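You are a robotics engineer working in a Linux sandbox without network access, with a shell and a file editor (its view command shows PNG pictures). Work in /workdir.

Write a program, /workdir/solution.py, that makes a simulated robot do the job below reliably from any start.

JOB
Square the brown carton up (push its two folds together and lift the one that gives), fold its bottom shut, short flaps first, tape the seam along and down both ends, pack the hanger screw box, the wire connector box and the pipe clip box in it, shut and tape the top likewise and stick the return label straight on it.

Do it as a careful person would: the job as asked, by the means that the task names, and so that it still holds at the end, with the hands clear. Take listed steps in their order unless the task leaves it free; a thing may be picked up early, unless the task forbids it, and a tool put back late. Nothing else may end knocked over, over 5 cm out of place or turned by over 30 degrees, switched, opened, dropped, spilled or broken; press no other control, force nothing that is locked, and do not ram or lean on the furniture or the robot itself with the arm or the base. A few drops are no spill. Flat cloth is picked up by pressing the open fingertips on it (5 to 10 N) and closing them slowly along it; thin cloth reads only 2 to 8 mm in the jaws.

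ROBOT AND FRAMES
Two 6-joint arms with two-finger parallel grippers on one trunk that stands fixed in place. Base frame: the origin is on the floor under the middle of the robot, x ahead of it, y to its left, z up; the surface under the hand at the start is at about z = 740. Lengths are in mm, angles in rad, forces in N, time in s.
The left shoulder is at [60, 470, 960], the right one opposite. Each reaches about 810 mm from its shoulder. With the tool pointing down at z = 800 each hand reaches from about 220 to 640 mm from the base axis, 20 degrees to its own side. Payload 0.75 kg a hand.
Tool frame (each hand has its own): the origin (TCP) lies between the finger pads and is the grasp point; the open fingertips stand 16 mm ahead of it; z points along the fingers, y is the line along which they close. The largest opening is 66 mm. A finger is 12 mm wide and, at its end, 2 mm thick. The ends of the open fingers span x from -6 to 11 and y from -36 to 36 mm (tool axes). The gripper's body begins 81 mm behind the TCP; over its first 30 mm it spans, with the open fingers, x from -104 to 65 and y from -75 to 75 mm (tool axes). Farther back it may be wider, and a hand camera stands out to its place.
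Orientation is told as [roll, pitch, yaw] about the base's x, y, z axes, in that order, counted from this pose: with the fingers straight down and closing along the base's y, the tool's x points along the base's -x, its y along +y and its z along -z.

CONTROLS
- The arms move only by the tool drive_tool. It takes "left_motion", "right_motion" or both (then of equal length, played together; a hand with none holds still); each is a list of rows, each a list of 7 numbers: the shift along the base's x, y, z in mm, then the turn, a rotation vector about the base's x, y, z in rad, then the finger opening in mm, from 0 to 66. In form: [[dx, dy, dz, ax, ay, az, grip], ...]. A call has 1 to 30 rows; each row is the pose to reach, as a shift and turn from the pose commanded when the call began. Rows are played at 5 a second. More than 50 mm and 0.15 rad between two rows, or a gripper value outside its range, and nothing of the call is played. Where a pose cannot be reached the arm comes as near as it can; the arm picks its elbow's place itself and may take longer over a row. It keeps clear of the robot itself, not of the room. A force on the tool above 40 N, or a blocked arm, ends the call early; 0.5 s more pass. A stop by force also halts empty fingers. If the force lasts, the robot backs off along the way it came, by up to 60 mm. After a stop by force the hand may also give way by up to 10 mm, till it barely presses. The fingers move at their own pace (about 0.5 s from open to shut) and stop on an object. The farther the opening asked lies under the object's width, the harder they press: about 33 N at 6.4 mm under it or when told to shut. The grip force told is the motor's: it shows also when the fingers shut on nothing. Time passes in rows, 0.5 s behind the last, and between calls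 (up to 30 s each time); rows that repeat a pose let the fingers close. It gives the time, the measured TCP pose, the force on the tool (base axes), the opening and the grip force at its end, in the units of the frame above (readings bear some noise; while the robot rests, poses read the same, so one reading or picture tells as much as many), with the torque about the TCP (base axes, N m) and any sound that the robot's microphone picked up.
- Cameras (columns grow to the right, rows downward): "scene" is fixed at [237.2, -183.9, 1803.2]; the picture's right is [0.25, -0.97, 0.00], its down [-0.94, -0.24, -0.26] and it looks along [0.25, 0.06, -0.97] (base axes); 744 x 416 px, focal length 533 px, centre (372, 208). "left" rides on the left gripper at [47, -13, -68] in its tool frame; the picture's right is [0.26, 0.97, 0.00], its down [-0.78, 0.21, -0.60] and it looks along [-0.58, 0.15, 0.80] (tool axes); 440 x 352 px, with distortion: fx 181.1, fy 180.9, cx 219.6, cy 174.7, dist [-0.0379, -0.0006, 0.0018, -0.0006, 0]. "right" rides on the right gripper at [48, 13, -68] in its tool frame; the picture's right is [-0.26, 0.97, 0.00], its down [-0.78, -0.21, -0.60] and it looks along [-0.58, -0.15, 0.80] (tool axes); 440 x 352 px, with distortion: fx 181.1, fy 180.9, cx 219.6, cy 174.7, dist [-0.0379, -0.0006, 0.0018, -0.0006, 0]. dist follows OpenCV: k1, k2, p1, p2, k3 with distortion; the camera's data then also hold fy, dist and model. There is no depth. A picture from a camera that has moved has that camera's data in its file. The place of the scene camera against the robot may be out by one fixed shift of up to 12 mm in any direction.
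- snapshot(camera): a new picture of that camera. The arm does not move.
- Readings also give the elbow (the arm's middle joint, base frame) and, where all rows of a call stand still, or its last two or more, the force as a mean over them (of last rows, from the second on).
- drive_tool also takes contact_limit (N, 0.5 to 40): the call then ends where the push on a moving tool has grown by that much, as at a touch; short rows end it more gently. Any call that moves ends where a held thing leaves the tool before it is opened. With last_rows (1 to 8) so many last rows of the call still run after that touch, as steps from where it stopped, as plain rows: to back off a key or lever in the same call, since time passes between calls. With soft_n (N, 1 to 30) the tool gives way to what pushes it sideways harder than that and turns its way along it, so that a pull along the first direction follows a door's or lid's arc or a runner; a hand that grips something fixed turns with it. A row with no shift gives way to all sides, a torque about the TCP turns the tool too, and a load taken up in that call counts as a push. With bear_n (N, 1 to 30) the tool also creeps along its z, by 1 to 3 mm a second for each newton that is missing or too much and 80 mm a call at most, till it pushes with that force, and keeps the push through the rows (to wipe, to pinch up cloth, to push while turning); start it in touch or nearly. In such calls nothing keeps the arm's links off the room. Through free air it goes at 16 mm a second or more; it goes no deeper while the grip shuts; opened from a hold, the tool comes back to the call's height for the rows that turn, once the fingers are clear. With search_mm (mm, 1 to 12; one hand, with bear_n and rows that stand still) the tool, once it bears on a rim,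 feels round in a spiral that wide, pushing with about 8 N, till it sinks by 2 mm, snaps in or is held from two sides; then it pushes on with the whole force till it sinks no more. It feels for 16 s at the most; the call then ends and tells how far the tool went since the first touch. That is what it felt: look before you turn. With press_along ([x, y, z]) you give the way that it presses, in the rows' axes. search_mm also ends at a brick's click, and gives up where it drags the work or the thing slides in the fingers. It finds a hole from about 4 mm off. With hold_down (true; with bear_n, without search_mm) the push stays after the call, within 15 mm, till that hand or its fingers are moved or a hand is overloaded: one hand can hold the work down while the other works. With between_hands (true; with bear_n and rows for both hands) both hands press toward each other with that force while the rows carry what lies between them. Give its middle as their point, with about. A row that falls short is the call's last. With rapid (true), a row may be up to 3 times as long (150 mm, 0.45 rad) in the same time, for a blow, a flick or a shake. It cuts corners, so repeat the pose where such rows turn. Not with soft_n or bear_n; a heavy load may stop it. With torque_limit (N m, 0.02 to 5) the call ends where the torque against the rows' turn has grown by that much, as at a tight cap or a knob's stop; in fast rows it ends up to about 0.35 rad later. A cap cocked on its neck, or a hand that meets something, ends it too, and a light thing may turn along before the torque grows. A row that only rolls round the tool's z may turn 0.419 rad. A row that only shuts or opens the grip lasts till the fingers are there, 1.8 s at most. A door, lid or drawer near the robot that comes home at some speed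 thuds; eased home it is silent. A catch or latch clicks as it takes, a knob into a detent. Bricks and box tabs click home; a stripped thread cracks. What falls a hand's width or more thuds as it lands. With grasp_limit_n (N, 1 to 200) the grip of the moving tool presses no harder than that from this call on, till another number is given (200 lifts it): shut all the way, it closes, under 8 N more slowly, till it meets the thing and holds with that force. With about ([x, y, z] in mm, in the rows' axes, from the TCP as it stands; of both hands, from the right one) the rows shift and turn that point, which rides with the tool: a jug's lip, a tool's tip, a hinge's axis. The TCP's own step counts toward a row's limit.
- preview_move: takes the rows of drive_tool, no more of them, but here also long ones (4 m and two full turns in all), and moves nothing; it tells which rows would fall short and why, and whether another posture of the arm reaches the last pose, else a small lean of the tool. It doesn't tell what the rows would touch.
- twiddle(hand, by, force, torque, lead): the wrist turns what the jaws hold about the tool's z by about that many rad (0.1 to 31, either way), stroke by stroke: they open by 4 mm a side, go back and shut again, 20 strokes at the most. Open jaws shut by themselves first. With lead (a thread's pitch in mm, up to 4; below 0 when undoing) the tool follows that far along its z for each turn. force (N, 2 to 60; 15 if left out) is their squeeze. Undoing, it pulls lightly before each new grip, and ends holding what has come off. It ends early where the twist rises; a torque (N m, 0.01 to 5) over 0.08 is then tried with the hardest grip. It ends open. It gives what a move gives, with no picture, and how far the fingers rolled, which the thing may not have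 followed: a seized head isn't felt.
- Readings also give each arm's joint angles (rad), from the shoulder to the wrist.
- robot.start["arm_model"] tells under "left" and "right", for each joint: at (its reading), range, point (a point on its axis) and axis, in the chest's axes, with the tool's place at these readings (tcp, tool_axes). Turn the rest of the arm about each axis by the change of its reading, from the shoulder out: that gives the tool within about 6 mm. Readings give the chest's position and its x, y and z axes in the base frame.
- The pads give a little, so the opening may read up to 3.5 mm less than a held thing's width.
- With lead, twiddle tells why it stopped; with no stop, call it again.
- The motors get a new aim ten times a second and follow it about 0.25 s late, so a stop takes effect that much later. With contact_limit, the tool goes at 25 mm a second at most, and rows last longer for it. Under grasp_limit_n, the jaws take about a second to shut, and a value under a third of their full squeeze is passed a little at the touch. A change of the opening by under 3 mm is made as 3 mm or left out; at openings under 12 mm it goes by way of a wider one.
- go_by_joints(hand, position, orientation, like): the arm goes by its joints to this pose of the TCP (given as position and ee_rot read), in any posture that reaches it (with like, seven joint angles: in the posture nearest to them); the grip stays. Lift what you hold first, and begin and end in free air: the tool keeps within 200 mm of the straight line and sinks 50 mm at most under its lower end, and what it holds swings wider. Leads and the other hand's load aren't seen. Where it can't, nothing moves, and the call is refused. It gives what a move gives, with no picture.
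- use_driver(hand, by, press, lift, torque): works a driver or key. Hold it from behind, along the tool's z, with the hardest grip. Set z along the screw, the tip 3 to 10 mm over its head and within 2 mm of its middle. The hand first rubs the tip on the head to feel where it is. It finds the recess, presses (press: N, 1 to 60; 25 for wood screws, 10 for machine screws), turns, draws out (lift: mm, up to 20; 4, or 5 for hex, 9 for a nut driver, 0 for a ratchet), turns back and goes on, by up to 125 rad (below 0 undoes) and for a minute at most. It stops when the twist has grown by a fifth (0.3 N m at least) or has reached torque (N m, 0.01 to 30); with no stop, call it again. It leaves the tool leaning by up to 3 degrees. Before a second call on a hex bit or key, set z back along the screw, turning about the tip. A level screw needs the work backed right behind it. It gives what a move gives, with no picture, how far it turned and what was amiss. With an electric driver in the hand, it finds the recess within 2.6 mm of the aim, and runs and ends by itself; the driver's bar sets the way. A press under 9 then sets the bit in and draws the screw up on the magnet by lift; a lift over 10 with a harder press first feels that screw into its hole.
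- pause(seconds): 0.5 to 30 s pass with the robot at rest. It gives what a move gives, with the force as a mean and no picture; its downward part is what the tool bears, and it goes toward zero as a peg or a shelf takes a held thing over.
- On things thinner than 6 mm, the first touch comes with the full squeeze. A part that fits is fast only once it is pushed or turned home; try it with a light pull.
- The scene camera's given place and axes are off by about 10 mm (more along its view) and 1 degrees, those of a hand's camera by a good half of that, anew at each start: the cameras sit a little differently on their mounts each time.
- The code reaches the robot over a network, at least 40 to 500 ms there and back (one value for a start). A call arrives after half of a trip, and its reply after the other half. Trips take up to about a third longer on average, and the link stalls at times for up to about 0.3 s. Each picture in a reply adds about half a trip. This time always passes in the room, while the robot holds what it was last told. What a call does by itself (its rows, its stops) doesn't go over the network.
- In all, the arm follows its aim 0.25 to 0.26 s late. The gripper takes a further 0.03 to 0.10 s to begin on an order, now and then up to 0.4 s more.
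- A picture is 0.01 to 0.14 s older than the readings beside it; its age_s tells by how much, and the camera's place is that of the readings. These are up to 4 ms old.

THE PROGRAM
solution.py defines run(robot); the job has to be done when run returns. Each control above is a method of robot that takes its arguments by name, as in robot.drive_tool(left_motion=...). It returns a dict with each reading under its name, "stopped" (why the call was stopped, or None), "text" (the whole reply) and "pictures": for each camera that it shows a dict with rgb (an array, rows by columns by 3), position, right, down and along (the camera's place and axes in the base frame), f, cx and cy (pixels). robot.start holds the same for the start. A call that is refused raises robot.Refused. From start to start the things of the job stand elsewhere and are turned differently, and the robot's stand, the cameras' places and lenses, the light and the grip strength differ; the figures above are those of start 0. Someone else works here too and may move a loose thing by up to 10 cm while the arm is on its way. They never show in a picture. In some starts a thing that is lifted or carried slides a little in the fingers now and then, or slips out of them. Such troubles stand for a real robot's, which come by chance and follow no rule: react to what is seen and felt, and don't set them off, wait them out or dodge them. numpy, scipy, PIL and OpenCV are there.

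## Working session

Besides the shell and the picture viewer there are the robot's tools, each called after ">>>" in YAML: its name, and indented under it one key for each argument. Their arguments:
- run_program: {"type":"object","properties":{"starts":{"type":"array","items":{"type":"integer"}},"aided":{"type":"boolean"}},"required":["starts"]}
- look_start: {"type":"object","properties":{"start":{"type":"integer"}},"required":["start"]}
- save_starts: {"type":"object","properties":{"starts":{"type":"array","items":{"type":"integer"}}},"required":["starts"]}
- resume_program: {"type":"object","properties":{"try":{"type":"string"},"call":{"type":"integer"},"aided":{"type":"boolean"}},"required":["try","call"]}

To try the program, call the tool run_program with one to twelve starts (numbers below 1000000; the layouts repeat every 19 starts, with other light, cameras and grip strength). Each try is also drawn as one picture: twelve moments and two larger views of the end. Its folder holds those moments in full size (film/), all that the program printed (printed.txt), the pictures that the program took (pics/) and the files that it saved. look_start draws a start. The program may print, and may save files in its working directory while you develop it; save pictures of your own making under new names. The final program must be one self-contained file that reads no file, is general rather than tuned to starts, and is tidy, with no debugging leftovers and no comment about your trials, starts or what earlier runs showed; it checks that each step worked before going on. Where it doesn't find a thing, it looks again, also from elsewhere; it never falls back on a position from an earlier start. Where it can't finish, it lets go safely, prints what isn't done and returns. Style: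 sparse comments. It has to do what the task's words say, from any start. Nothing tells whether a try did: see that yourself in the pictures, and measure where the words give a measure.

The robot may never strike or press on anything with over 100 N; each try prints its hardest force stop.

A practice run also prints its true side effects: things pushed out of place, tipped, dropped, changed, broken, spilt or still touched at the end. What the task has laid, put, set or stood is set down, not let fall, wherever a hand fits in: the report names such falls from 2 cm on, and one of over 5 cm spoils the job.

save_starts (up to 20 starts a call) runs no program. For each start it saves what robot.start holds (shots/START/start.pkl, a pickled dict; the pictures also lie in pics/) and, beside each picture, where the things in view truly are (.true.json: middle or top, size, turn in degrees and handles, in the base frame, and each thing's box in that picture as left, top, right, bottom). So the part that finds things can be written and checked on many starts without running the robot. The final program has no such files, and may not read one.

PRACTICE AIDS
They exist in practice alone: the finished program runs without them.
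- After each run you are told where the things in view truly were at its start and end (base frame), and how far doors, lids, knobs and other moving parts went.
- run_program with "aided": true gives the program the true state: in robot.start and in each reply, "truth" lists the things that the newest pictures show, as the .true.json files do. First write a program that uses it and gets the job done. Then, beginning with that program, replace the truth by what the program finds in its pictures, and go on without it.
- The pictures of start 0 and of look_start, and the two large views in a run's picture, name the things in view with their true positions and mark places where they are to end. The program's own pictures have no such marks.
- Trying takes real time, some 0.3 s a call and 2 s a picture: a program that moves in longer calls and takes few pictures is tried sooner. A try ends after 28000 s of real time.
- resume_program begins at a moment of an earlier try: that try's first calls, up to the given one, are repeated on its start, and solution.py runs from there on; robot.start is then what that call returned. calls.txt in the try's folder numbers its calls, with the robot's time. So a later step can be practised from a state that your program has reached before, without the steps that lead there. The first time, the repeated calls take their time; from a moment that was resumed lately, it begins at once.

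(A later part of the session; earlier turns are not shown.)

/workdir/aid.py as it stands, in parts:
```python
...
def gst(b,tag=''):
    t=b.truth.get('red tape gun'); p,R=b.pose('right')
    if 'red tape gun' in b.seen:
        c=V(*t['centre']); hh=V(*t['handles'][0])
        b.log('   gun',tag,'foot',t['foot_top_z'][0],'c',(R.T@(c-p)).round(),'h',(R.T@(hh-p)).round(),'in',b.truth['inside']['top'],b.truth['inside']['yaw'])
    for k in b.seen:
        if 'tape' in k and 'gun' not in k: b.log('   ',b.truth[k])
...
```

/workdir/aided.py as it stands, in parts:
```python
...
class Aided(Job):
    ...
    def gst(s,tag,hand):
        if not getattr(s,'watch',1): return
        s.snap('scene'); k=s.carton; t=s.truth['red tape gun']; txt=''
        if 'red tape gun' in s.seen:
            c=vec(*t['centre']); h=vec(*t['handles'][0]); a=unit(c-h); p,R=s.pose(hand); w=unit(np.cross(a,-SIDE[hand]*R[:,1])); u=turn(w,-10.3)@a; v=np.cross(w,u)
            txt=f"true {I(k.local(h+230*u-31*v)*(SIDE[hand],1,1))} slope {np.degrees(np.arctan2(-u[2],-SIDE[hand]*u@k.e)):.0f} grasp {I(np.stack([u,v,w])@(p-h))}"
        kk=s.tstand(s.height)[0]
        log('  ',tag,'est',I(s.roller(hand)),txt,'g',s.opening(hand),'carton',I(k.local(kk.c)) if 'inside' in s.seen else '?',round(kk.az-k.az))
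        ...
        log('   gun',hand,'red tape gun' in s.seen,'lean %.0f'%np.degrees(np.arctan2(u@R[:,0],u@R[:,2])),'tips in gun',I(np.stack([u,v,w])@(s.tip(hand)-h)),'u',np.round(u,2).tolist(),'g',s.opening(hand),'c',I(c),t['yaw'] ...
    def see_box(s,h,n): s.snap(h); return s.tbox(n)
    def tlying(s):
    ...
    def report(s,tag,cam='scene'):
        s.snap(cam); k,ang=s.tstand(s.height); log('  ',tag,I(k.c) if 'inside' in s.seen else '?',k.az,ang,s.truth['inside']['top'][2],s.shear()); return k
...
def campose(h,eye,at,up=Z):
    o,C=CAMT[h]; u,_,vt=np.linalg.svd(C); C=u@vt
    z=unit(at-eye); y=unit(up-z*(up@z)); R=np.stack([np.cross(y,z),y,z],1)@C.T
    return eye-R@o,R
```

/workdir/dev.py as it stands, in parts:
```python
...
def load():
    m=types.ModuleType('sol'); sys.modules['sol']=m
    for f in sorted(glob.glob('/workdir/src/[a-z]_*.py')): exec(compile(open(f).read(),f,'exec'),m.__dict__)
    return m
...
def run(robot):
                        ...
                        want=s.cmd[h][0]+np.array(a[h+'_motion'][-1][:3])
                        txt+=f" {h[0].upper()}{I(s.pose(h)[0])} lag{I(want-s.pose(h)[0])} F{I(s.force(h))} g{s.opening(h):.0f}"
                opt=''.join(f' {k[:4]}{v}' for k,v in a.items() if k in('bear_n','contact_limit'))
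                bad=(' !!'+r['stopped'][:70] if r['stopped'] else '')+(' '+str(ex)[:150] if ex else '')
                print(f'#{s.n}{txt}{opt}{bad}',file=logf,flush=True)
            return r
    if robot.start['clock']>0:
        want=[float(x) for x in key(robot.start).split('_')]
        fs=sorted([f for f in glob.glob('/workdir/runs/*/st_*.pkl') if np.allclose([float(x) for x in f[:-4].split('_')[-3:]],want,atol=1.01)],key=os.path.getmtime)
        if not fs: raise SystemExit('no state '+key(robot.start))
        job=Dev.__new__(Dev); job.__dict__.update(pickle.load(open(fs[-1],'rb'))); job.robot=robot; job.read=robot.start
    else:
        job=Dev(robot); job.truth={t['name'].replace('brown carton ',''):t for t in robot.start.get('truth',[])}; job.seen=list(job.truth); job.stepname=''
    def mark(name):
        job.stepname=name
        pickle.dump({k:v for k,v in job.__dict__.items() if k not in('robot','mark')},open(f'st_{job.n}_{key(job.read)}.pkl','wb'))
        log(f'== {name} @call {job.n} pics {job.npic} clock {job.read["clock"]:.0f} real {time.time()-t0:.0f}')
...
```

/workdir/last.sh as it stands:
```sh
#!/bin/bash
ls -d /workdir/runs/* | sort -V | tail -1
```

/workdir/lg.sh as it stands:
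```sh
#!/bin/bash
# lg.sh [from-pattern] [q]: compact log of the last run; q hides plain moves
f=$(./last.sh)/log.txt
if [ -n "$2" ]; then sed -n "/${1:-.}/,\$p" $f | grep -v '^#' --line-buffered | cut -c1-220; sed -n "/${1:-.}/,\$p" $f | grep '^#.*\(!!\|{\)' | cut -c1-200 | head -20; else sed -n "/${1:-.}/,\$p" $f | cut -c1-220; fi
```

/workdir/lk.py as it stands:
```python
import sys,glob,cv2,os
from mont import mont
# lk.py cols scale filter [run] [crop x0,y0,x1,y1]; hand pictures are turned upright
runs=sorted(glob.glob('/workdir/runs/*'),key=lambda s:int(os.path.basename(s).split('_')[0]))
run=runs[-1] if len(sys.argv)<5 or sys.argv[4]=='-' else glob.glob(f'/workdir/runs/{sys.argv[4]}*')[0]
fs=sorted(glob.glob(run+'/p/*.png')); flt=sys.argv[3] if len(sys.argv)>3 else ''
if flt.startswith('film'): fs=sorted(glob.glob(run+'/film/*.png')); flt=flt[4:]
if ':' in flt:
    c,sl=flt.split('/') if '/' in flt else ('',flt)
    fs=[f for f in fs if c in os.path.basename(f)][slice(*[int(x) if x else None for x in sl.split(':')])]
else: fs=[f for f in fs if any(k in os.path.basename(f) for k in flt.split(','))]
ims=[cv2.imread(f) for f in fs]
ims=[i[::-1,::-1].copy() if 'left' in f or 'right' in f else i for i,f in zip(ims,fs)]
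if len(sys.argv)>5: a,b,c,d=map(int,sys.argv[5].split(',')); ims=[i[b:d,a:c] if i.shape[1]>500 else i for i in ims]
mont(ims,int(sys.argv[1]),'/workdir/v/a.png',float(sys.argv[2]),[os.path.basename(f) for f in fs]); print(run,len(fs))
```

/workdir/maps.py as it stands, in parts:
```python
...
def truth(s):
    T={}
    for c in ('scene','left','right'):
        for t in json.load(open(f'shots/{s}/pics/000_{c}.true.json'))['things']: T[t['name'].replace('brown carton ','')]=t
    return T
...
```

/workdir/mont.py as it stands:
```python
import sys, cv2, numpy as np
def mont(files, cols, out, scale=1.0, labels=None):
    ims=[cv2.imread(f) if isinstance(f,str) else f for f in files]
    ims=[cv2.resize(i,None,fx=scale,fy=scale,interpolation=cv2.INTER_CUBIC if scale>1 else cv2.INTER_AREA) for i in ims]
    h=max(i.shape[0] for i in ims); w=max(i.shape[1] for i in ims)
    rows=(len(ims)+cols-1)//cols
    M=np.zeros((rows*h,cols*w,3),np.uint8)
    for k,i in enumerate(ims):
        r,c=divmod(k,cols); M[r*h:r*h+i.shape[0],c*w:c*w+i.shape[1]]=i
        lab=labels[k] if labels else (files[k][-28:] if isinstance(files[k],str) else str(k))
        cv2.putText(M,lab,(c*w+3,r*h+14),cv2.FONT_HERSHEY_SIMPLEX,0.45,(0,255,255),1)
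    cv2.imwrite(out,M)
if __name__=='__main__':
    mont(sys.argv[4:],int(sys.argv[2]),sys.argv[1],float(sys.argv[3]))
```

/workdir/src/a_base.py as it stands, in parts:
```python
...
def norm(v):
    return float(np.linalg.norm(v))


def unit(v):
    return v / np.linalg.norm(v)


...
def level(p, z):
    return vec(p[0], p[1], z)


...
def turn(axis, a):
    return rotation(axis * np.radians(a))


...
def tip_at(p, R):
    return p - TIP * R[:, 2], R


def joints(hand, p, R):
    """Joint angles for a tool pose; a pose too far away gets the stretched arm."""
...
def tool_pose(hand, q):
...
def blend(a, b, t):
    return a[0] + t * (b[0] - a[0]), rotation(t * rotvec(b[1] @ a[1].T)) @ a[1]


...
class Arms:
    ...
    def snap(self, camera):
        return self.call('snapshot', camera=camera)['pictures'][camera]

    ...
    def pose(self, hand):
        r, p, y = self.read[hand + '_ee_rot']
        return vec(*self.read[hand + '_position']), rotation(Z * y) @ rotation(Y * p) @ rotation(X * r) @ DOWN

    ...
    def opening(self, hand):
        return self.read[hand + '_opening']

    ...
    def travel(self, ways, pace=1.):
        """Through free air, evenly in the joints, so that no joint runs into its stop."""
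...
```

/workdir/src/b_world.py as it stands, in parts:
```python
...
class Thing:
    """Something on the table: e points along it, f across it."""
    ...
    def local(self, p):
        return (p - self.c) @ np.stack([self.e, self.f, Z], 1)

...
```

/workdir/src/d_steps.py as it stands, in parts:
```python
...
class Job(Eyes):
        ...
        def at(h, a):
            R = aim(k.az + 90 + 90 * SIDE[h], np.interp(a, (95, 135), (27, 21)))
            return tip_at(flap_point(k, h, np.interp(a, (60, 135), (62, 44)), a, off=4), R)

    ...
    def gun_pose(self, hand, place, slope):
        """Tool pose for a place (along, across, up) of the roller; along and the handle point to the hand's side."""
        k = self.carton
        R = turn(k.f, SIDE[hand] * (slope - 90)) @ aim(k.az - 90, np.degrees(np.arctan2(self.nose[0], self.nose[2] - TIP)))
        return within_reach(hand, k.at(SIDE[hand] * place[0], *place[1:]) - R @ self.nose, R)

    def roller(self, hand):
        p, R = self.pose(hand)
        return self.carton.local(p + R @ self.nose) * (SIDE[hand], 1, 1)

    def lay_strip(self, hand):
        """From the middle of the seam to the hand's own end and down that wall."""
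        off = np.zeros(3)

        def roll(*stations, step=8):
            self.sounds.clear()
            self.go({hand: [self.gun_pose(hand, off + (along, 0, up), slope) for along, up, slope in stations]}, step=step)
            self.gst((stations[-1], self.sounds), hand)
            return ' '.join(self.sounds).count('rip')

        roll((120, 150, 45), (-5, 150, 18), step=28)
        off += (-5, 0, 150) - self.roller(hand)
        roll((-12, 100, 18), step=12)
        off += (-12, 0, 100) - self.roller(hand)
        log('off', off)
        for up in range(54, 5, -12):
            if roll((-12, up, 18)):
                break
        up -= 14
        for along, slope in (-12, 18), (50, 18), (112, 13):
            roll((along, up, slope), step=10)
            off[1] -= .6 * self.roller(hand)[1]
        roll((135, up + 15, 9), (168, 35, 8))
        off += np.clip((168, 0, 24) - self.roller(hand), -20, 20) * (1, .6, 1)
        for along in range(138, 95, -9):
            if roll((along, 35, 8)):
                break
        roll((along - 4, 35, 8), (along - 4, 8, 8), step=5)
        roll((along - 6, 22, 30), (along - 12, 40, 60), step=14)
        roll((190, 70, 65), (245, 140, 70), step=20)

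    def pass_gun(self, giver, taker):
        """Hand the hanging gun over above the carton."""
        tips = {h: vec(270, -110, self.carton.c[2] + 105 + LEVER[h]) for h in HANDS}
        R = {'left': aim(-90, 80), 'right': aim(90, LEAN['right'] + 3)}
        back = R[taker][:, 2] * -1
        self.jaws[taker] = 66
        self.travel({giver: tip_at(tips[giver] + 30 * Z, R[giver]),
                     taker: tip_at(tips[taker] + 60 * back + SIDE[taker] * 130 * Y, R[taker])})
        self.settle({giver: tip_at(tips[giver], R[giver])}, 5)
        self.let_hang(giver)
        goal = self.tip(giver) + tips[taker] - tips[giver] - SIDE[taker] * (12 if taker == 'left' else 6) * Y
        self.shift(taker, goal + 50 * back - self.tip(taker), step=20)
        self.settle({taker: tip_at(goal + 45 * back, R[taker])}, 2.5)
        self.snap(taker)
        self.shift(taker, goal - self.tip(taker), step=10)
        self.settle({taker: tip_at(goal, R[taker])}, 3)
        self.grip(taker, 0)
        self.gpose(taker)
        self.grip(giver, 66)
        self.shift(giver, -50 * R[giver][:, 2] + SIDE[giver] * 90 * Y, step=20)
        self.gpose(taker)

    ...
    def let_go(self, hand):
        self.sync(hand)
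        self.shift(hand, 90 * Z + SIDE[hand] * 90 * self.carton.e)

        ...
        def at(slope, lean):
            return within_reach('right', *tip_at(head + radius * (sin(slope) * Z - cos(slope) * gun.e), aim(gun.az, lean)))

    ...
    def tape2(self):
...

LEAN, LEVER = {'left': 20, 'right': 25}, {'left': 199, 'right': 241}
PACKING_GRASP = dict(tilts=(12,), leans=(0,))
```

```bash
cd /workdir && ./lg.sh . q
```

```text
== tape @call 159 pics 14 clock 289 real 0
   gun right True lean 28 tips in gun (-9,-2,8) u [-0.08, 0.07, -0.99] g 21.6 c (453,-599,949) 148.0
   held (415,-84,875) 87.0 {'left': 89.8, 'right': 89.8, 'front': 90.0, 'back': 90.0} 919.0 [92.1]
  standing (415,-84,875) 87.0 {'left': 89.8, 'right': 89.8, 'front': 90.0, 'back': 90.0} 919.0 [92.1]
== strip1 @call 172 pics 17 clock 308 real 31
   ((-5, 150, 18), []) est (-4,-22,125) true (0,-49,129) slope 18 grasp (-23,-2,-0) g 21.6 carton (0,1,0) 0
   ((-12, 100, 18), []) est (-13,-3,98) true (-9,-28,101) slope 18 grasp (-22,-3,1) g 21.6 carton (0,1,0) 0
off [ 0.1 25.2 27. ]
   ((-12, 54, 18), []) est (-16,1,63) true (-12,-25,68) slope 17 grasp (-22,-4,-1) g 21.6 carton (0,1,0) 0
   ((-12, 42, 18), []) est (-18,4,59) true (-15,-22,68) slope 15 grasp (-22,-2,-1) g 21.6 carton (0,1,0) 0
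   ((-12, 30, 18), []) est (-19,6,51) true (-18,-23,66) slope 13 grasp (-21,-4,-0) g 21.6 carton (0,1,0) 0
   ((-12, 18, 18), []) est (-19,7,42) true (-21,-22,68) slope 10 grasp (-22,-3,-1) g 22.0 carton (0,1,0) 0
   ((-12, 6, 18), []) est (-18,7,31) true (-22,-23,66) slope 7 grasp (-21,-3,-1) g 22.6 carton (0,1,0) 0
   ((-12, -8, 18), []) est (-21,8,28) true (-25,-22,67) slope 5 grasp (-21,-3,-1) g 22.8 carton (0,1,0) 0
   ((50, -8, 18), []) est (37,1,27) true (33,-26,66) slope 5 grasp (-21,-4,0) g 22.8 carton (0,1,0) 0
   ((112, -8, 13), []) est (100,-5,24) true (99,-31,67) slope -1 grasp (-22,-5,-0) g 22.8 carton (0,1,0) 0
   ((168, 35, 8), []) est (163,-1,40) true (171,-24,36) slope 9 grasp (-21,-6,-0) g 22.4 carton (0,1,0) 0
   ((138, 35, 8), []) est (142,-0,28) true (150,-23,24) slope 10 grasp (-21,-6,-1) g 22.4 carton (0,1,0) 0
   ((129, 35, 8), []) est (132,-0,26) true (140,-23,23) slope 9 grasp (-21,-6,-2) g 22.4 carton (0,1,0) 0
   ((120, 35, 8), []) est (130,5,24) true (139,-18,19) slope 10 grasp (-20,-7,-1) g 22.4 carton (0,1,0) 0
   ((111, 35, 8), []) est (125,11,23) true (136,-10,12) slope 12 grasp (-20,-7,-1) g 22.6 carton (2,5,0) 2
   ((102, 35, 8), []) est (123,17,22) true (133,-5,9) slope 12 grasp (-20,-7,-1) g 22.6 carton (5,9,0) 2
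   ((98, 8, 8), []) est (122,22,-2) true (132,1,-15) slope 13 grasp (-20,-8,-1) g 22.6 carton (7,10,0) 3
   ((90, 40, 60), []) est (106,3,17) true (137,-27,13) slope 67 grasp (-23,1,1) g 22.8 carton (7,10,0) 3
   ((245, 140, 70), []) est (242,-0,125) true (269,-31,126) slope 74 grasp (-22,-0,1) g 22.6 carton (7,10,0) 3
== pass1 @call 210 pics 36 clock 344 real 101
   gun left True lean 82 tips in gun (32,-7,2) u [-0.0, 0.02, -1.0] g 21.6 c (252,-121,1118) 80.0
   gun left True lean 82 tips in gun (33,-7,1) u [0.01, 0.03, -1.0] g 21.6 c (247,-123,1114) 54.0
   gun left True lean 21 tips in gun (45,-4,-3) u [-0.06, 0.05, -1.0] g 21.6 c (331,210,1105) 140.0
== strip2 @call 229 pics 40 clock 376 real 132
  standing (445,-16,875) 94.0 {'left': 87.8, 'right': 88.0, 'front': 53.4, 'back': 53.3} 921.0 [90.3]
   ((-5, 150, 18), []) est (12,8,122) true (23,-20,116) slope 23 grasp (21,4,-1) g 21.6 carton ? 0
   ((-12, 100, 18), []) est (-14,-0,106) true (-1,-29,98) slope 22 grasp (21,4,-1) g 21.6 carton ? 0
off [-14.7  -8.   22.5]
   ((-12, 54, 18), []) est (-15,6,71) true (-7,-30,72) slope 17 grasp (21,6,-3) g 21.8 carton ? 0
   ((-12, 42, 18), []) est (-15,7,60) true (-12,-29,70) slope 14 grasp (21,7,-3) g 22.6 carton ? 0
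   ((-12, 30, 18), []) est (-19,8,60) true (-16,-27,71) slope 12 grasp (21,7,-3) g 22.4 carton ? 0
   ((-12, 18, 18), []) est (-21,11,60) true (-18,-25,70) slope 11 grasp (21,7,-4) g 22.6 carton ? 0
   ((-12, 6, 18), []) est (-24,12,59) true (-20,-25,69) slope 10 grasp (21,7,-4) g 23.2 carton ? 0
   ((-12, -8, 18), []) est (-27,11,56) true (-25,-27,71) slope 7 grasp (21,8,-5) g 23.6 carton ? 0
   ((50, -8, 18), []) est (35,6,41) true (33,-32,70) slope 4 grasp (21,7,-4) g 29.2 carton (34,11,0) 2
   ((112, -8, 13), []) est (99,4,38) true (99,-35,69) slope -1 grasp (20,8,-5) g 29.8 carton (34,10,0) 2
   ((168, 35, 8), []) est (167,-12,32) true (183,-70,15) slope 14 grasp (17,4,-4) g 22.0 carton (33,11,0) 2
   ((138, 35, 8), []) est (149,2,21) true (171,-66,-3) slope 18 grasp (17,3,-3) g 22.6 carton (31,11,0) 2
   ((129, 35, 8), []) est (144,6,19) true (169,-70,-6) slope 19 grasp (17,4,-3) g 22.8 carton (30,9,0) 3
   ((120, 35, 8), []) est (134,6,18) true (169,-89,-9) slope 21 grasp (17,3,-2) g 23.2 carton (33,1,0) 7
   ((111, 35, 8), []) est (119,1,19) true (168,-121,-7) slope 22 grasp (13,1,2) g 23.6 carton (37,-17,0) 15
   ((102, 35, 8), []) est (108,-2,20) true (168,-129,-6) slope 23 grasp (18,2,3) g 23.6 carton (37,-17,0) 15
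   ((98, 8, 8), []) est (101,-1,-2) true (165,-138,-22) slope 21 grasp (17,3,3) g 23.4 carton (37,-17,0) 15
   ((90, 40, 60), []) est (101,-6,28) true (145,-132,76) slope 71 grasp (27,-4,8) g 22.6 carton (34,-9,0) 12
   ((245, 140, 70), []) est (249,-3,135) true (266,-121,185) slope 73 grasp (27,-3,7) g 21.6 carton (34,-9,0) 12
== pass2 @call 274 pics 60 clock 423 real 202
   gun right True lean 36 tips in gun (-17,1,-2) u [0.01, -0.13, -0.99] g 21.8 c (251,-117,1109) -84.0
   gun right True lean 36 tips in gun (-16,1,-3) u [0.01, -0.14, -0.99] g 21.8 c (252,-118,1108) -84.0
== back @call 290 pics 63 clock 452 real 231
   gun right True lean 35 tips in gun (-21,-1,-9) u [0.27, 0.07, -0.96] g 21.6 c (618,-572,940) 15.0
   gun right True lean 35 tips in gun (-20,-3,-10) u [0.31, 0.06, -0.95] g 21.6 c (621,-569,890) 11.0
   gun right True lean -81 tips in gun (-19,-3,-17) u [0.96, 0.2, -0.19] g 21.8 c (550,-581,797) 11.0
   gun right True lean -90 tips in gun (-19,-3,-17) u [0.98, 0.21, -0.04] g 21.8 c (548,-583,777) 12.0
   gun right True lean -92 tips in gun (-17,9,103) u [0.97, 0.24, -0.01] g 56.0 c (546,-587,769) 14.0
== end @call 305 pics 68 clock 477 real 255
```

```bash
cd /workdir && python3 - <<'E'
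s=open('src/d_steps.py').read()
i=s.index('    def lay_strip(self'); j=s.index('    def pass_gun(')
s=s[:i]+'''    def lay_strip(self, hand):
        """From the middle of the seam to the hand's own end and down that wall."""
        off = np.zeros(3)

        def roll(*stations, step=8):
            self.sounds.clear()
            self.go({hand: [self.gun_pose(hand, off + (along, 0, up), slope) for along, up, slope in stations]}, step=step)
            self.gst((stations[-1], self.sounds), hand)
            return 'rip' in ' '.join(self.sounds)

        def hover(along, up, slope):
            for _ in range(3):
                p, R = self.pose(hand)
                self.nose += R.T @ level(self.see_roller(p + R @ self.nose) - p - R @ self.nose, 0) * (1, 0, 1)
                miss = (along, 0, up) - self.roller(hand)
                if abs(miss[1]) < 5 and norm(miss) < 10:
                    break
                lag = self.gun_pose(hand, self.roller(hand), slope)[0] - p
                off[:] = (self.carton.local(self.cmd[hand][0] + self.cmd[hand][1] @ self.nose) * (SIDE[hand], 1, 1)
                          - self.roller(hand))
                roll((along, up, slope), step=14)
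            log('off', off, self.nose)

        roll((120, 160, 45), (-12, 150, 18), step=28)
        hover(-12, 100, 18)
        for up in range(60, 15, -10):
            if roll((-12, up, 18)):
                break
        lift = np.clip(64 - self.roller(hand)[2], -15, 15)
        log('lift', lift)
        up -= 12
        for along, slope in (-12, 18), (50, 18), (112, 13):
            roll((along, up, slope), step=10)
            off[1] -= .5 * self.roller(hand)[1]
        down = 28 - lift
        roll((135, up + 15, 9), (168, down + 10, 8))
        hover(165, down, 8)
        for along in range(138, 100, -9):
            if roll((along, down, 8)):
                break
        roll((along - 4, down, 8), (along - 4, down - 28, 8), step=5)
        roll((along - 6, down - 14, 30), (along - 14, down, 60), step=14)
        roll((190, 70, 65), (245, 140, 70), step=20)

'''+s[j:]
s=s.replace("""                lag = self.gun_pose(hand, self.roller(hand), slope)[0] - p
""","")
s=s.replace("LEVER = {'left': 20, 'right': 25}, {'left': 199, 'right': 241}","LEVER = {'left': 20, 'right': 25}, {'left': 199, 'right': 241}")
open('src/d_steps.py','w').write(s)
s=open('aided.py').read()
s=s.replace("    def see_box(","""    def see_roller(s,guess):
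        s.snap('scene'); t=s.truth['red tape gun']; hand=min(HANDS,key=lambda h:abs(s.opening(h)-22))
        c=vec(*t['centre']); h=vec(*t['handles'][0]); a=unit(c-h); p,R=s.pose(hand); w=unit(np.cross(a,-SIDE[hand]*R[:,1])); u=turn(w,-10.3)@a; v=np.cross(w,u)
        return h+230*u-31*v
    def see_box(""")
open('aided.py','w').write(s)
E
cat > cfg.py <<'E'
exec(open('/workdir/aided.py').read())
def main(job):
    job.lay_strip('right'); job.mark('pass1'); job.tape2()
    for h in HANDS:
        k=job.carton
        job.travel({h:campose(h,k.at(SIDE[h]*290,-40,110),k.at(SIDE[h]*124,0,30))}); job.snap(h)
    job.snap('scene')
E
```

```text
(no output)
```

>>> resume_program:
  try: "068_start5"
  call: 172
  aided: true

```text
start 5: the program ran to its end; ended at 478 s after 147 calls; force stops 0; side effects: rt carton is still touched; picture: runs/069_start5/film.png
truly, at the start (base frame, mm): hanger screw box middle [398.0, 162.0, 760.0], turned 84.0 degrees; brown carton inside top [475.0, -165.0, 828.0], turned -90.0 degrees; wire connector box middle [503.0, 227.0, 760.0], turned -74.0 degrees; pipe clip box middle [512.0, 92.0, 758.0], turned 139.0 degrees; return label middle [620.0, 80.0, 815.0], turned -90.0 degrees; brown carton left bottom flap middle [430.0, -130.0, 749.0], turned to 0.0 degrees (shut 90.0, open 0.0); brown carton front bottom flap middle [426.0, -165.0, 742.0], turned to 0.0 degrees (shut 90.0, open 0.0); brown carton left wall middle [520.0, -130.0, 749.0], turned to 2.0 degrees (shut 90.0, open 0.0); brown carton back bottom flap middle [426.0, -335.0, 752.0], turned to 0.0 degrees (shut 90.0, open 0.0); brown carton back wall middle [520.0, -335.0, 752.0], turned to 178.0 degrees (shut 90.0, open 0.0); brown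 carton left top flap middle [610.0, -130.0, 749.0], turned to 0.0 degrees (shut 90.0, open 0.0); brown carton front top flap middle [614.0, -165.0, 742.0], turned to 0.0 degrees (shut 90.0, open 0.0); label feeder middle [646.0, 80.0, 777.0], turned -90.0 degrees; brown carton back top flap middle [614.0, -335.0, 752.0], turned to 0.0 degrees (shut 90.0, open 0.0)
truly, at the end (base frame, mm): brown carton middle [186.0, 9.0, 814.0], turned -90.0 degrees; hanger screw box middle [407.0, 331.0, 760.0], turned 180.0 degrees; brown carton inside top [242.0, 9.0, 894.0], turned -90.0 degrees; wire connector box middle [503.0, 227.0, 760.0], turned -74.0 degrees; pipe clip box middle [543.0, 345.0, 758.0], turned 179.0 degrees; return label middle [620.0, 80.0, 815.0], turned -90.0 degrees; brown carton right wall middle [263.0, -109.0, 854.0], turned to 92.1 degrees (shut 90.0, open 0.0); brown carton right bottom flap middle [240.0, -66.0, 895.0], turned to 89.9 degrees (shut 90.0, open 0.0); brown carton left wall middle [263.0, 134.0, 854.0], turned to 92.1 degrees (shut 90.0, open 0.0); brown carton left bottom flap middle [242.0, 91.0, 897.0], turned to 89.9 degrees (shut 90.0, open 0.0); brown carton right top flap middle [304.0, -109.0, 775.0], turned to 1.1 degrees (shut 90.0, open 0.0); brown carton front bottom flap middle [200.0, 9.0, 879.0], turned to 89.8 degrees (shut 90.0, open 0.0); brown carton back bottom flap middle [278.0, 16.0, 919.0], turned to 90.1 degrees (shut 90.0, open 0.0); brown carton back wall middle [340.0, 16.0, 895.0], turned to 87.9 degrees (shut 90.0, open 0.0); brown carton left top flap middle [304.0, 134.0, 775.0], turned to 0.1 degrees (shut 90.0, open 0.0); brown carton front top flap middle [229.0, 9.0, 731.0], turned to -0.5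 degrees (shut 90.0, open 0.0)
truly, parts that move: brown carton left bottom flap turns from 90 (shut) to 0 (open) degrees: 0 at the start, 0 to 90 on the way, 89.9 at the end; brown carton front bottom flap turns from 90 (shut) to 0 (open) degrees: 0 at the start, 0 to 90.1 on the way, 89.8 at the end; brown carton left wall turns from 90 (shut) to 0 (open) degrees: 2 at the start, 2 to 92.1 on the way, 92.1 at the end; brown carton back bottom flap turns from 90 (shut) to 0 (open) degrees: 0 at the start, 0 to 90.3 on the way, 90.1 at the end; brown carton back wall turns from 90 (shut) to 0 (open) degrees: 178 at the start, 87.9 to 178 on the way, 87.9 at the end; brown carton left top flap turns from 90 (shut) to 0 (open) degrees: 0 at the start, 0 to 0.1 on the way, 0.1 at the end; brown carton front top flap turns from 90 (shut) to 0 (open) degrees: 0 at the start, -8.4 to 0 on the way, -0.5 at the end; brown carton back top flap turns from 90 (shut) to 0 (open) degrees: 0 at the start, 0 to 0.1 on the way, 0.1 at the end
```

```bash
cd /workdir && ./lg.sh . q | sed 's/grasp//; s/carton//' ; python3 lk.py 3 1 -3:
```

```text
   ((-12, 150, 18), []) est (-11,-25,126) true (-11,-25,127) slope 18  (-25,-1,2) g 21.6  (0,1,0) 0
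   ((-12, 100, 18), []) est (-12,-3,97) true (-14,-4,100) slope 18  (-26,-2,1) g 21.6  (0,1,0) 0
off [-0.7 24.5 24.4] [ 99.5 -31.  236. ]
   ((-12, 60, 18), []) est (-14,1,65) true (-14,3,67) slope 17  (-25,-3,1) g 21.6  (0,1,0) 0
   ((-12, 50, 18), []) est (-17,5,62) true (-18,6,68) slope 16  (-26,-3,1) g 21.6  (0,1,0) 0
   ((-12, 40, 18), ['rip']) est (-18,6,56) true (-21,8,69) slope 13  (-24,-3,1) g 21.6  (0,1,0) 0
lift 8.3
   ((-12, 28, 18), []) est (-19,7,49) true (-24,6,69) slope 11  (-24,-2,1) g 21.8  (0,1,0) 0
   ((50, 28, 18), ['rip']) est (41,-1,45) true (35,1,68) slope 10  (-25,-3,1) g 21.8  (0,1,0) 0
   ((112, 28, 13), ['rip']) est (104,-3,42) true (99,-1,67) slope 5  (-25,-4,0) g 22.0  (0,1,0) 0
   ((168, np.float64(29.674785760847612), 8), []) est (162,-0,36) true (161,4,44) slope 6  (-26,-6,1) g 21.6  (0,1,0) 0
   ((165, np.float64(19.674785760847612), 8), []) est (165,-2,21) true (166,-3,29) slope 6  (-26,-6,-1) g 21.6  (0,1,0) 0
off [ 5.2 23.5 18.3] [ 96.  -31.  238.2]
   ((138, np.float64(19.674785760847612), 8), []) est (141,-3,17) true (140,-1,26) slope 5  (-26,-6,0) g 21.6  (0,1,0) 0
   ((129, np.float64(19.674785760847612), 8), []) est (137,3,17) true (138,2,22) slope 7  (-25,-6,-1) g 21.8  (0,1,0) 0
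   ((120, np.float64(19.674785760847612), 8), ['snap, rip']) est (131,7,16) true (137,11,5) slope 11  (-25,-7,0) g 22.6  (0,1,0) 0
   ((116, np.float64(-8.325214239152388), 8), []) est (130,12,-8) true (137,17,-19) slope 12  (-24,-7,-1) g 22.6  (0,2,0) 1
   ((106, np.float64(19.674785760847612), 60), []) est (119,4,10) true (146,0,-1) slope 66  (-27,0,4) g 22.6  (2,5,0) 1
   ((245, 140, 70), ['snap']) est (243,1,132) true (270,-4,127) slope 75  (-26,-0,3) g 22.6  (2,5,0) 1
== pass1 @call 208 pics 37 clock 342 real 63
   gun left True lean 86 tips in gun (27,-7,-2) u [0.01, 0.1, -1.0] g 21.6 c (254,-113,1113) 85.0
   gun left True lean 86 tips in gun (27,-7,-1) u [0.02, 0.11, -0.99] g 21.6 c (252,-115,1108) 78.0
   gun left True lean 24 tips in gun (40,-4,-7) u [-0.12, 0.06, -0.99] g 21.6 c (328,216,1104) 152.0
== strip2 @call 227 pics 41 clock 373 real 106
  standing (239,50,875) 90.0 {'left': 89.7, 'right': 89.7, 'front': 89.9, 'back': 89.9} 894.0 [92.1]
   ((-12, 150, 18), []) est (12,13,123) true (23,-23,113) slope 24  (17,4,-2) g 21.8  (5,1,0) 0
   ((-12, 100, 18), []) est (-16,0,99) true (-17,-2,92) slope 23  (17,-0,-3) g 21.6  ? 0
off [-24.9 -13.6  26. ] [ 92.6  31.  187. ]
   ((-12, 60, 18), []) est (-17,0,66) true (-15,-3,53) slope 23  (17,2,-5) g 21.6  ? 0
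   ((-12, 50, 18), []) est (-19,1,60) true (-19,-8,51) slope 21  (17,3,-5) g 21.6  ? 0
   ((-12, 40, 18), []) est (-20,2,55) true (-22,-13,47) slope 20  (17,3,-6) g 21.6  (5,1,0) 0
   ((-12, 30, 18), []) est (-21,2,48) true (-26,-18,45) slope 18  (16,4,-6) g 21.8  ? 0
   ((-12, 20, 18), []) est (-21,2,41) true (-26,-24,41) slope 16  (17,5,-6) g 22.0  (5,1,0) 0
lift 15.0
   ((-12, 8, 18), []) est (-21,3,28) true (-29,-33,36) slope 14  (17,6,-6) g 22.4  (5,1,0) 0
   ((50, 8, 18), []) est (39,-0,26) true (33,-33,34) slope 14  (18,6,-5) g 22.6  (5,1,0) 0
   ((112, 8, 13), []) est (105,-3,14) true (114,-77,7) slope 17  (16,5,-3) g 21.6  (5,1,0) 0
   ((168, np.float64(23.0), 8), []) est (158,-1,30) true (166,-76,25) slope 11  (15,4,-4) g 21.6  (5,1,0) 0
   ((165, np.float64(13.0), 8), []) est (166,-24,18) true (167,-25,12) slope 12  (15,3,-4) g 21.6  (5,1,0) 0
   ((165, np.float64(13.0), 8), []) est (167,-25,17) true (167,-25,12) slope 12  (15,3,-4) g 21.6  (5,1,0) 0
   ((165, np.float64(13.0), 8), []) est (167,-25,17) true (167,-25,12) slope 12  (15,3,-4) g 21.6  (5,1,0) 0
off [0. 0. 0.] [157.2  31.  144.7]
   ((138, np.float64(13.0), 8), []) est (167,-25,17) true (167,-25,12) slope 12  (15,3,-4) g 21.6  (5,1,0) 0
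   ((129, np.float64(13.0), 8), []) est (167,-25,17) true (167,-25,12) slope 12  (15,3,-4) g 21.6  (5,1,0) 0
   ((120, np.float64(13.0), 8), []) est (167,-25,17) true (167,-25,12) slope 12  (15,3,-4) g 21.6  (5,1,0) 0
   ((111, np.float64(13.0), 8), []) est (167,-25,16) true (167,-25,12) slope 12  (15,3,-4) g 21.6  (5,1,0) 0
   ((102, np.float64(13.0), 8), []) est (167,-25,16) true (167,-25,12) slope 12  (15,3,-4) g 21.6  (5,1,0) 0
   ((98, np.float64(-15.0), 8), []) est (167,-25,16) true (167,-25,12) slope 12  (15,3,-4) g 21.6  (5,1,0) 0
   ((88, np.float64(13.0), 60), []) est (122,-6,-22) true (145,1,-36) slope 36  (24,-3,3) g 23.6  (5,1,0) 0
   ((245, 140, 70), []) est (119,-10,-17) true (145,-3,-35) slope 36  (25,-2,3) g 23.6  (5,1,0) 0
== pass2 @call 282 pics 69 clock 418 real 177
   gun right True lean 35 tips in gun (-21,1,-3) u [0.01, -0.12, -0.99] g 21.6 c (250,-112,1113) -84.0
   gun right True lean 35 tips in gun (-21,2,-3) u [0.01, -0.12, -0.99] g 21.6 c (253,-114,1112) -83.0
== back @call 299 pics 72 clock 445 real 210
   gun right True lean 35 tips in gun (-28,-3,-8) u [0.25, 0.1, -0.96] g 21.6 c (629,-578,930) 22.0
   gun right True lean 33 tips in gun (-26,-3,-9) u [0.34, 0.07, -0.94] g 21.8 c (640,-581,890) 11.0
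   gun right True lean -82 tips in gun (-25,-2,-16) u [0.97, 0.15, -0.17] g 21.8 c (570,-594,794) 9.0
   gun right True lean -88 tips in gun (-25,-3,-17) u [0.99, 0.14, -0.05] g 21.8 c (564,-593,778) 8.0
   gun right True lean -93 tips in gun (-32,8,105) u [0.99, 0.16, -0.0] g 56.0 c (563,-599,769) 9.0
== end @call 319 pics 80 clock 478 real 246
#183 R(411,-304,1030) lag(10,-1,18) F(1,1,5) g22 {'heard': 'rip'}
#187 R(402,-364,1017) lag(13,-3,19) F(-6,3,1) g22 {'heard': 'rip'}
#189 R(398,-434,993) lag(14,-4,22) F(-6,5,0) g22 {'heard': 'rip'}
#201 R(400,-467,952) lag(12,7,28) F(6,-11,-11) g23 {'heard': 'snap, rip'}
#207 R(407,-392,1257) lag(9,-1,28) F(-9,-0,-17) g23 {'heard': 'snap'}
#210 L(292,107,1174) lag(-21,-12,18) F(7,-4,2) g66 R(263,-114,1237) lag(7,-3,28) F(-9,-11,-19) g22 {'heard': 'thud'}
#259 L(236,420,963) lag(-22,-14,3) F(3,5,4) g22 {'left hand out of reach, approached as far as the arm can': "row 4 (row 4: the arm would meet the robot's body; short by 7.0 mm and 0.122 rad)"}
#262 L(236,420,963) lag(-9,2,-14) F(3,4,4) g22 {'left hand out of reach, approached as far as the arm can': "row 1 (row 1: the arm would meet the robot's body; short by 9.0 mm and 0.087 rad)"}
#265 L(236,420,963) lag(-9,2,-14) F(3,4,3) g22 {'left hand out of reach, approached as far as the arm can': "row 1 (row 1: the arm would meet the robot's body; short by 9.0 mm and 0.087 rad)"}
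#267 L(236,420,963) lag(-9,-25,-14) F(3,4,3) g22 {'left hand out of reach, approached as far as the arm can': "row 1 (row 1: the arm would meet the robot's body; short by 7.0 mm and 0.035 rad)"}
#269 L(236,420,963) lag(-9,-34,-14) F(3,4,3) g22 {'left hand out of reach, approached as far as the arm can': "row 1 (row 1: the arm would meet the robot's body; short by 7.0 mm and 0.035 rad)"}
#271 L(236,419,963) lag(-9,-42,-14) F(3,4,3) g22 {'left hand out of reach, approached as far as the arm can': "row 1 (row 1: the arm would meet the robot's body; short by 8.0 mm and 0.035 rad)"}
#273 L(236,419,963) lag(-9,-51,-14) F(3,4,3) g22 {'left hand out of reach, approached as far as the arm can': "row 1 (row 1: the arm would meet the robot's body; short by 7.0 mm and 0.017 rad)"}
#275 L(236,419,962) lag(-9,-60,-14) F(3,4,3) g22 {'left hand out of reach, approached as far as the arm can': "row 1 (row 1: the arm would meet the robot's body; short by 8.0 mm and 0.017 rad)"}
#277 L(236,419,962) lag(-9,-64,-42) F(4,5,3) g22 {'left hand out of reach, approached as far as the arm can': "row 1 (row 1: the arm would meet the robot's body; short by 5.0 mm and 0.017 rad)"}
#279 L(228,345,982) lag(-1,-127,106) F(-5,8,-9) g24 {'left hand out of reach, approached as far as the arm can': "row 7 (row 7: the arm can't take that pose from this posture; short by 3.0 mm and 0.01
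#281 L(226,343,985) lag(0,-4,241) F(-4,4,-9) g24 {'left hand out of reach, approached as far as the arm can': "row 1 (row 1: the arm can't take that pose from this posture; short by 15.0 mm and 0.052
/workdir/runs/069_start5 3
```

View /workdir/v/a.png

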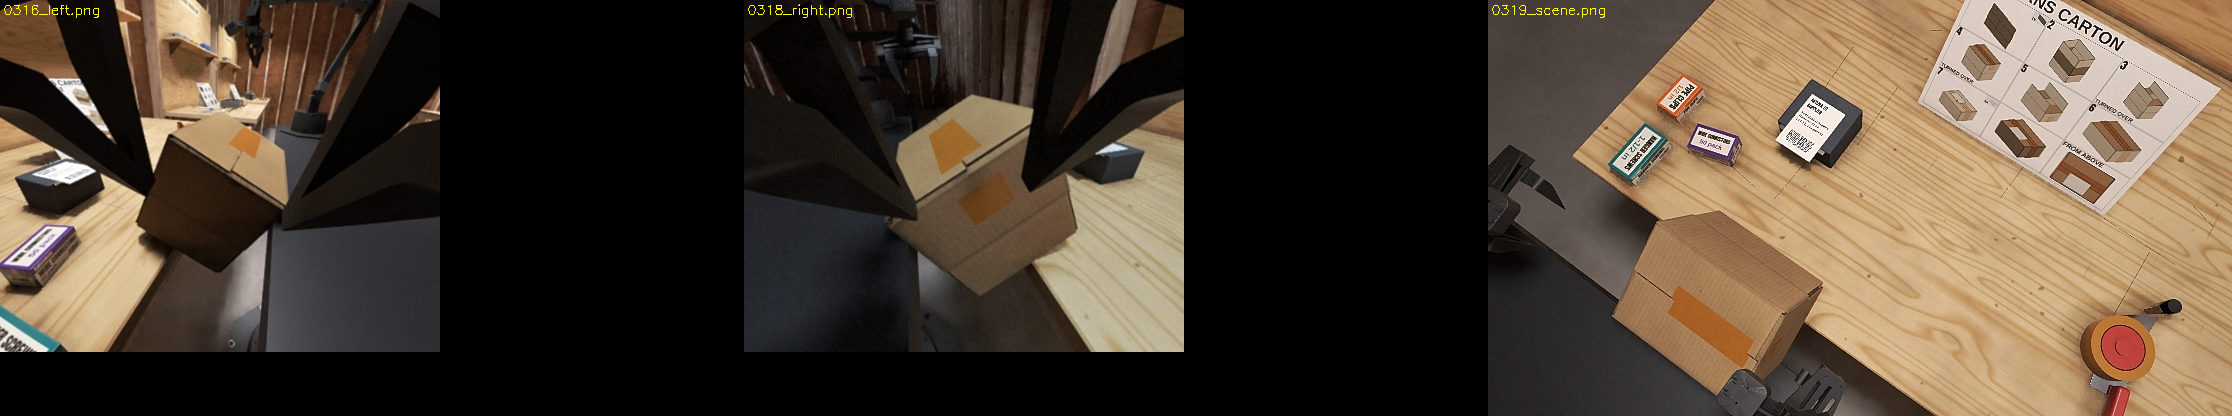

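```bash
cd /workdir && ./lg.sh | grep -E '^#(20[5-9]|21[0-2])'; cat > t1.py <<'E'
import dev,numpy as np
S=dev.load(); globals().update(S.__dict__)
j=Job.__new__(Job); j.carton=Thing((415,-84,875),87); j.nose=vec(96,-31,238)
h='right'
A=j.gun_pose(h,(250,23,158),70); B=tip_at(vec(270,-110,875+105+241+30),aim(90,28))
a,b=joints(h,*A),joints(h,*B); print(a,b)
for t in np.linspace(0,1,7):
    p,R=tool_pose(h,a+t*(b-a)); q,Q=blend(A,B,t); print(j.carton.local(p+R@j.nose).round(),j.carton.local(q+Q@j.nose).round(),joints(h,q,Q).round(1))
E
python3 t1.py; python3 lk.py 4 0.6 film2:6
```

```text
#205 R(412,-306,1122) lag(9,8,29) F(-7,-5,-9) g23
#207 R(407,-392,1257) lag(9,-1,28) F(-9,-0,-17) g23 {'heard': 'snap'}
#209 L(416,83,1011) lag(-20,-14,28) F(11,-8,-2) g66
#210 L(292,107,1174) lag(-21,-12,18) F(7,-4,2) g66 R(263,-114,1237) lag(7,-3,28) F(-9,-11,-19) g22 {'heard': 'thud'}
#211 R(271,-112,1229) lag(6,-8,34) F(10,12,10) g22
#212 R(270,-118,1235) lag(6,-8,35) F(8,10,6) g22
[ 0.1 -0.   0.9  0.3  1.8  0.3] [ 0.9  0.2  0.7  0.3  1.9 -0.5]
[-250.   23.  158.] [-250.   23.  158.] [ 0.1 -0.   0.9  0.3  1.8  0.3]
[-212.   10.  153.] [-212.   -4.  153.] [ 0.2 -0.1  1.   0.3  1.8  0.2]
[-173.   -6.  148.] [-175.  -29.  149.] [ 0.3 -0.1  1.1  0.3  1.7  0. ]
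[-134.  -26.  144.] [-136.  -52.  145.] [ 0.5 -0.1  1.1  0.3  1.7 -0.1]
[-94. -49. 141.] [-96. -73. 141.] [ 0.6 -0.1  1.   0.3  1.7 -0.3]
[-53. -78. 138.] [-55. -94. 138.] [ 0.8  0.   0.9  0.3  1.8 -0.4]
[ -12. -114.  135.] [ -12. -114.  135.] [ 0.9  0.2  0.7  0.3  1.9 -0.5]
/workdir/runs/069_start5 4
```

View /workdir/v/a.png

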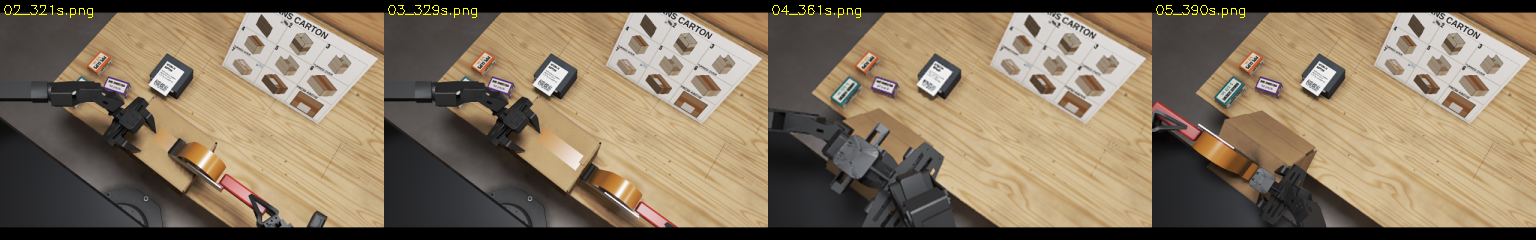

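```bash
cd /workdir && cat > cfg.py <<'E'
exec(open('/workdir/aided.py').read())
def main(job):
    s=job; s.report('a'); s.let_go('left'); s.report('b')
    tips = {h: vec(270, -110, s.carton.c[2] + 105 + LEVER[h]) for h in HANDS}
    R = {'left': aim(-90, 80), 'right': aim(90, LEAN['right'] + 3)}
    G={'right':tip_at(tips['right'] + 30 * Z, R['right']),'left':tip_at(tips['left'] -60 * R['left'][:,2] + 130 * Y, R['left'])}
    A={h:joints(h,*s.cmd[h]) for h in HANDS}; B={h:joints(h,*G[h]) for h in HANDS}; log(A,B)
    for t in (.2,.4,.6,.8,1):
        s.travel({h:tool_pose(h,A[h]+t*(B[h]-A[h])) for h in HANDS}); s.report(t); log(s.truth['red tape gun']['foot_top_z'])
E
```

```text
(no output)
```

>>> resume_program:
  try: "069_start5"
  call: 208
  aided: true

```text
start 5: the program crashed; ended at 342 s after 0 calls; force stops 0; side effects: rt carton back bottom is still touched; rt carton front bottom is still touched; rt gun is still touched; picture: runs/070_start5/film.png
truly, at the start (base frame, mm): hanger screw box middle [398.0, 162.0, 760.0], turned 84.0 degrees; brown carton inside top [475.0, -165.0, 828.0], turned -90.0 degrees; wire connector box middle [503.0, 227.0, 760.0], turned -74.0 degrees; pipe clip box middle [512.0, 92.0, 758.0], turned 139.0 degrees; return label middle [620.0, 80.0, 815.0], turned -90.0 degrees; brown carton left bottom flap middle [430.0, -130.0, 749.0], turned to 0.0 degrees (shut 90.0, open 0.0); brown carton front bottom flap middle [426.0, -165.0, 742.0], turned to 0.0 degrees (shut 90.0, open 0.0); brown carton left wall middle [520.0, -130.0, 749.0], turned to 2.0 degrees (shut 90.0, open 0.0); brown carton back bottom flap middle [426.0, -335.0, 752.0], turned to 0.0 degrees (shut 90.0, open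 0.0); brown carton back wall middle [520.0, -335.0, 752.0], turned to 178.0 degrees (shut 90.0, open 0.0); brown carton left top flap middle [610.0, -130.0, 749.0], turned to 0.0 degrees (shut 90.0, open 0.0); brown carton front top flap middle [614.0, -165.0, 742.0], turned to 0.0 degrees (shut 90.0, open 0.0); label feeder middle [646.0, 80.0, 777.0], turned -90.0 degrees; brown carton back top flap middle [614.0, -335.0, 752.0], turned to 0.0 degrees (shut 90.0, open 0.0)
truly, at the end (base frame, mm): brown carton middle [331.0, -80.0, 872.0], turned -92.0 degrees; hanger screw box middle [407.0, 331.0, 760.0], turned 180.0 degrees; brown carton inside top [417.0, -84.0, 919.0], turned -92.0 degrees; wire connector box middle [503.0, 227.0, 760.0], turned -74.0 degrees; pipe clip box middle [543.0, 345.0, 758.0], turned 179.0 degrees; return label middle [620.0, 80.0, 815.0], turned -90.0 degrees; brown carton left bottom flap middle [422.0, -2.0, 921.0], turned to 89.8 degrees (shut 90.0, open 0.0); brown carton front bottom flap middle [373.0, -82.0, 924.0], turned to 90.0 degrees (shut 90.0, open 0.0); brown carton back bottom flap middle [461.0, -79.0, 926.0], turned to 90.0 degrees (shut 90.0, open 0.0); brown carton right bottom flap middle [412.0, -159.0, 921.0], turned to 89.8 degrees (shut 90.0, open 0.0); red tape gun middle [397.0, -345.0, 1150.0], turned 106.0 degrees; brown carton back wall middle [505.0, -81.0, 876.0], turned to 87.9 degrees (shut 90.0, open 0.0); brown carton front top flap middle [328.0, -80.0, 779.0], turned to -6.9 degrees (shut 90.0, open 0.0); brown carton right wall middle [413.0, -203.0, 874.0], turned to 92.1 degrees (shut 90.0, open 0.0); brown carton right top flap middle [415.0, -203.0, 784.0], turned to -0.7 degrees (shut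 90.0, open 0.0); label feeder middle [646.0, 80.0, 777.0], turned -90.0 degrees
truly, parts that move: brown carton left bottom flap turns from 90 (shut) to 0 (open) degrees: 0 at the start, 0 to 89.8 on the way, 89.8 at the end; brown carton front bottom flap turns from 90 (shut) to 0 (open) degrees: 0 at the start, 0 to 90 on the way, 90 at the end; brown carton left wall turns from 90 (shut) to 0 (open) degrees: 2 at the start, 2 to 2 on the way, 2 at the end; brown carton back bottom flap turns from 90 (shut) to 0 (open) degrees: 0 at the start, 0 to 90 on the way, 90 at the end; brown carton back wall turns from 90 (shut) to 0 (open) degrees: 178 at the start, 87.9 to 178 on the way, 87.9 at the end; brown carton left top flap turns from 90 (shut) to 0 (open) degrees: 0 at the start, 0 to 0 on the way, 0 at the end; brown carton front top flap turns from 90 (shut) to 0 (open) degrees: 0 at the start, -6.9 to 0 on the way, -6.9 at the end; brown carton back top flap turns from 90 (shut) to 0 (open) degrees: 0 at the start, 0 to 9.5 on the way, 9.5 at the end
no state 341.4_389_407
```

```bash
cd /workdir && ./lg.sh | cut -c1-170;  python3 lk.py 4 0.6 -7:
```

```text
Traceback (most recent call last):
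  File "/workdir/lk.py", line 15, in <module>
    mont(ims,int(sys.argv[1]),'/workdir/v/a.png',float(sys.argv[2]),[os.path.basename(f) for f in fs]); print(run,len(fs))
    ~~~~^^^^^^^^^^^^^^^^^^^^^^^^^^^^^^^^^^^^^^^^^^^^^^^^^^^^^^^^^^^^^^^^^^^^^^^^^^^^^^^^^^^^^^^^^^^^^^
  File "/workdir/mont.py", line 5, in mont
    h=max(i.shape[0] for i in ims); w=max(i.shape[1] for i in ims)
ValueError: max() iterable argument is empty
```

View /workdir/v/a.png

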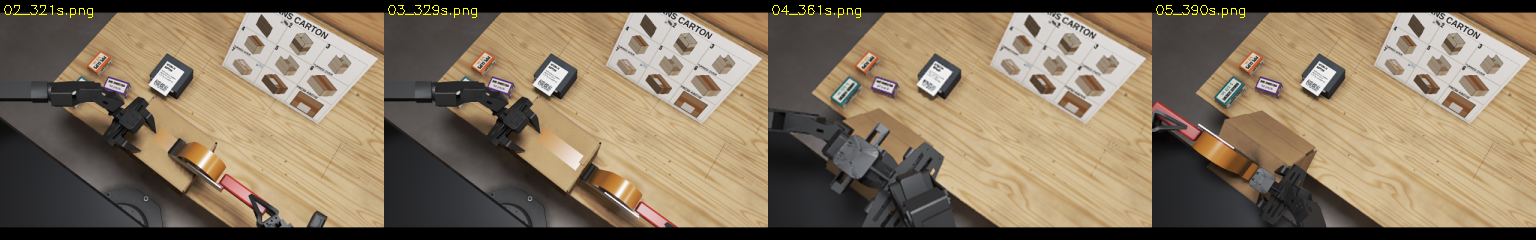

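```bash
cd /workdir && ls runs/069_start5/st_*; tail -n +205 runs/069_start5/calls.txt | head -8 | cut -c1-120; python3 - <<'E'
s=open('dev.py').read()
s=s.replace("want,atol=1.01)]","want,atol=2.6)]")
open('dev.py','w').write(s)
E
```

```text
runs/069_start5/st_208_341.5_392_407.pkl
runs/069_start5/st_227_373.4_336_269.pkl
runs/069_start5/st_282_417.8_226_238.pkl
runs/069_start5/st_299_445.3_293_267.pkl
runs/069_start5/st_319_477.9_218_220.pkl
205 338.7 s drive_tool
206 338.8 s snapshot
207 341.5 s drive_tool
208 341.6 s snapshot
209 343.1 s drive_tool
210 346.4 s drive_tool
211 347.2 s drive_tool
212 348.1 s drive_tool
```

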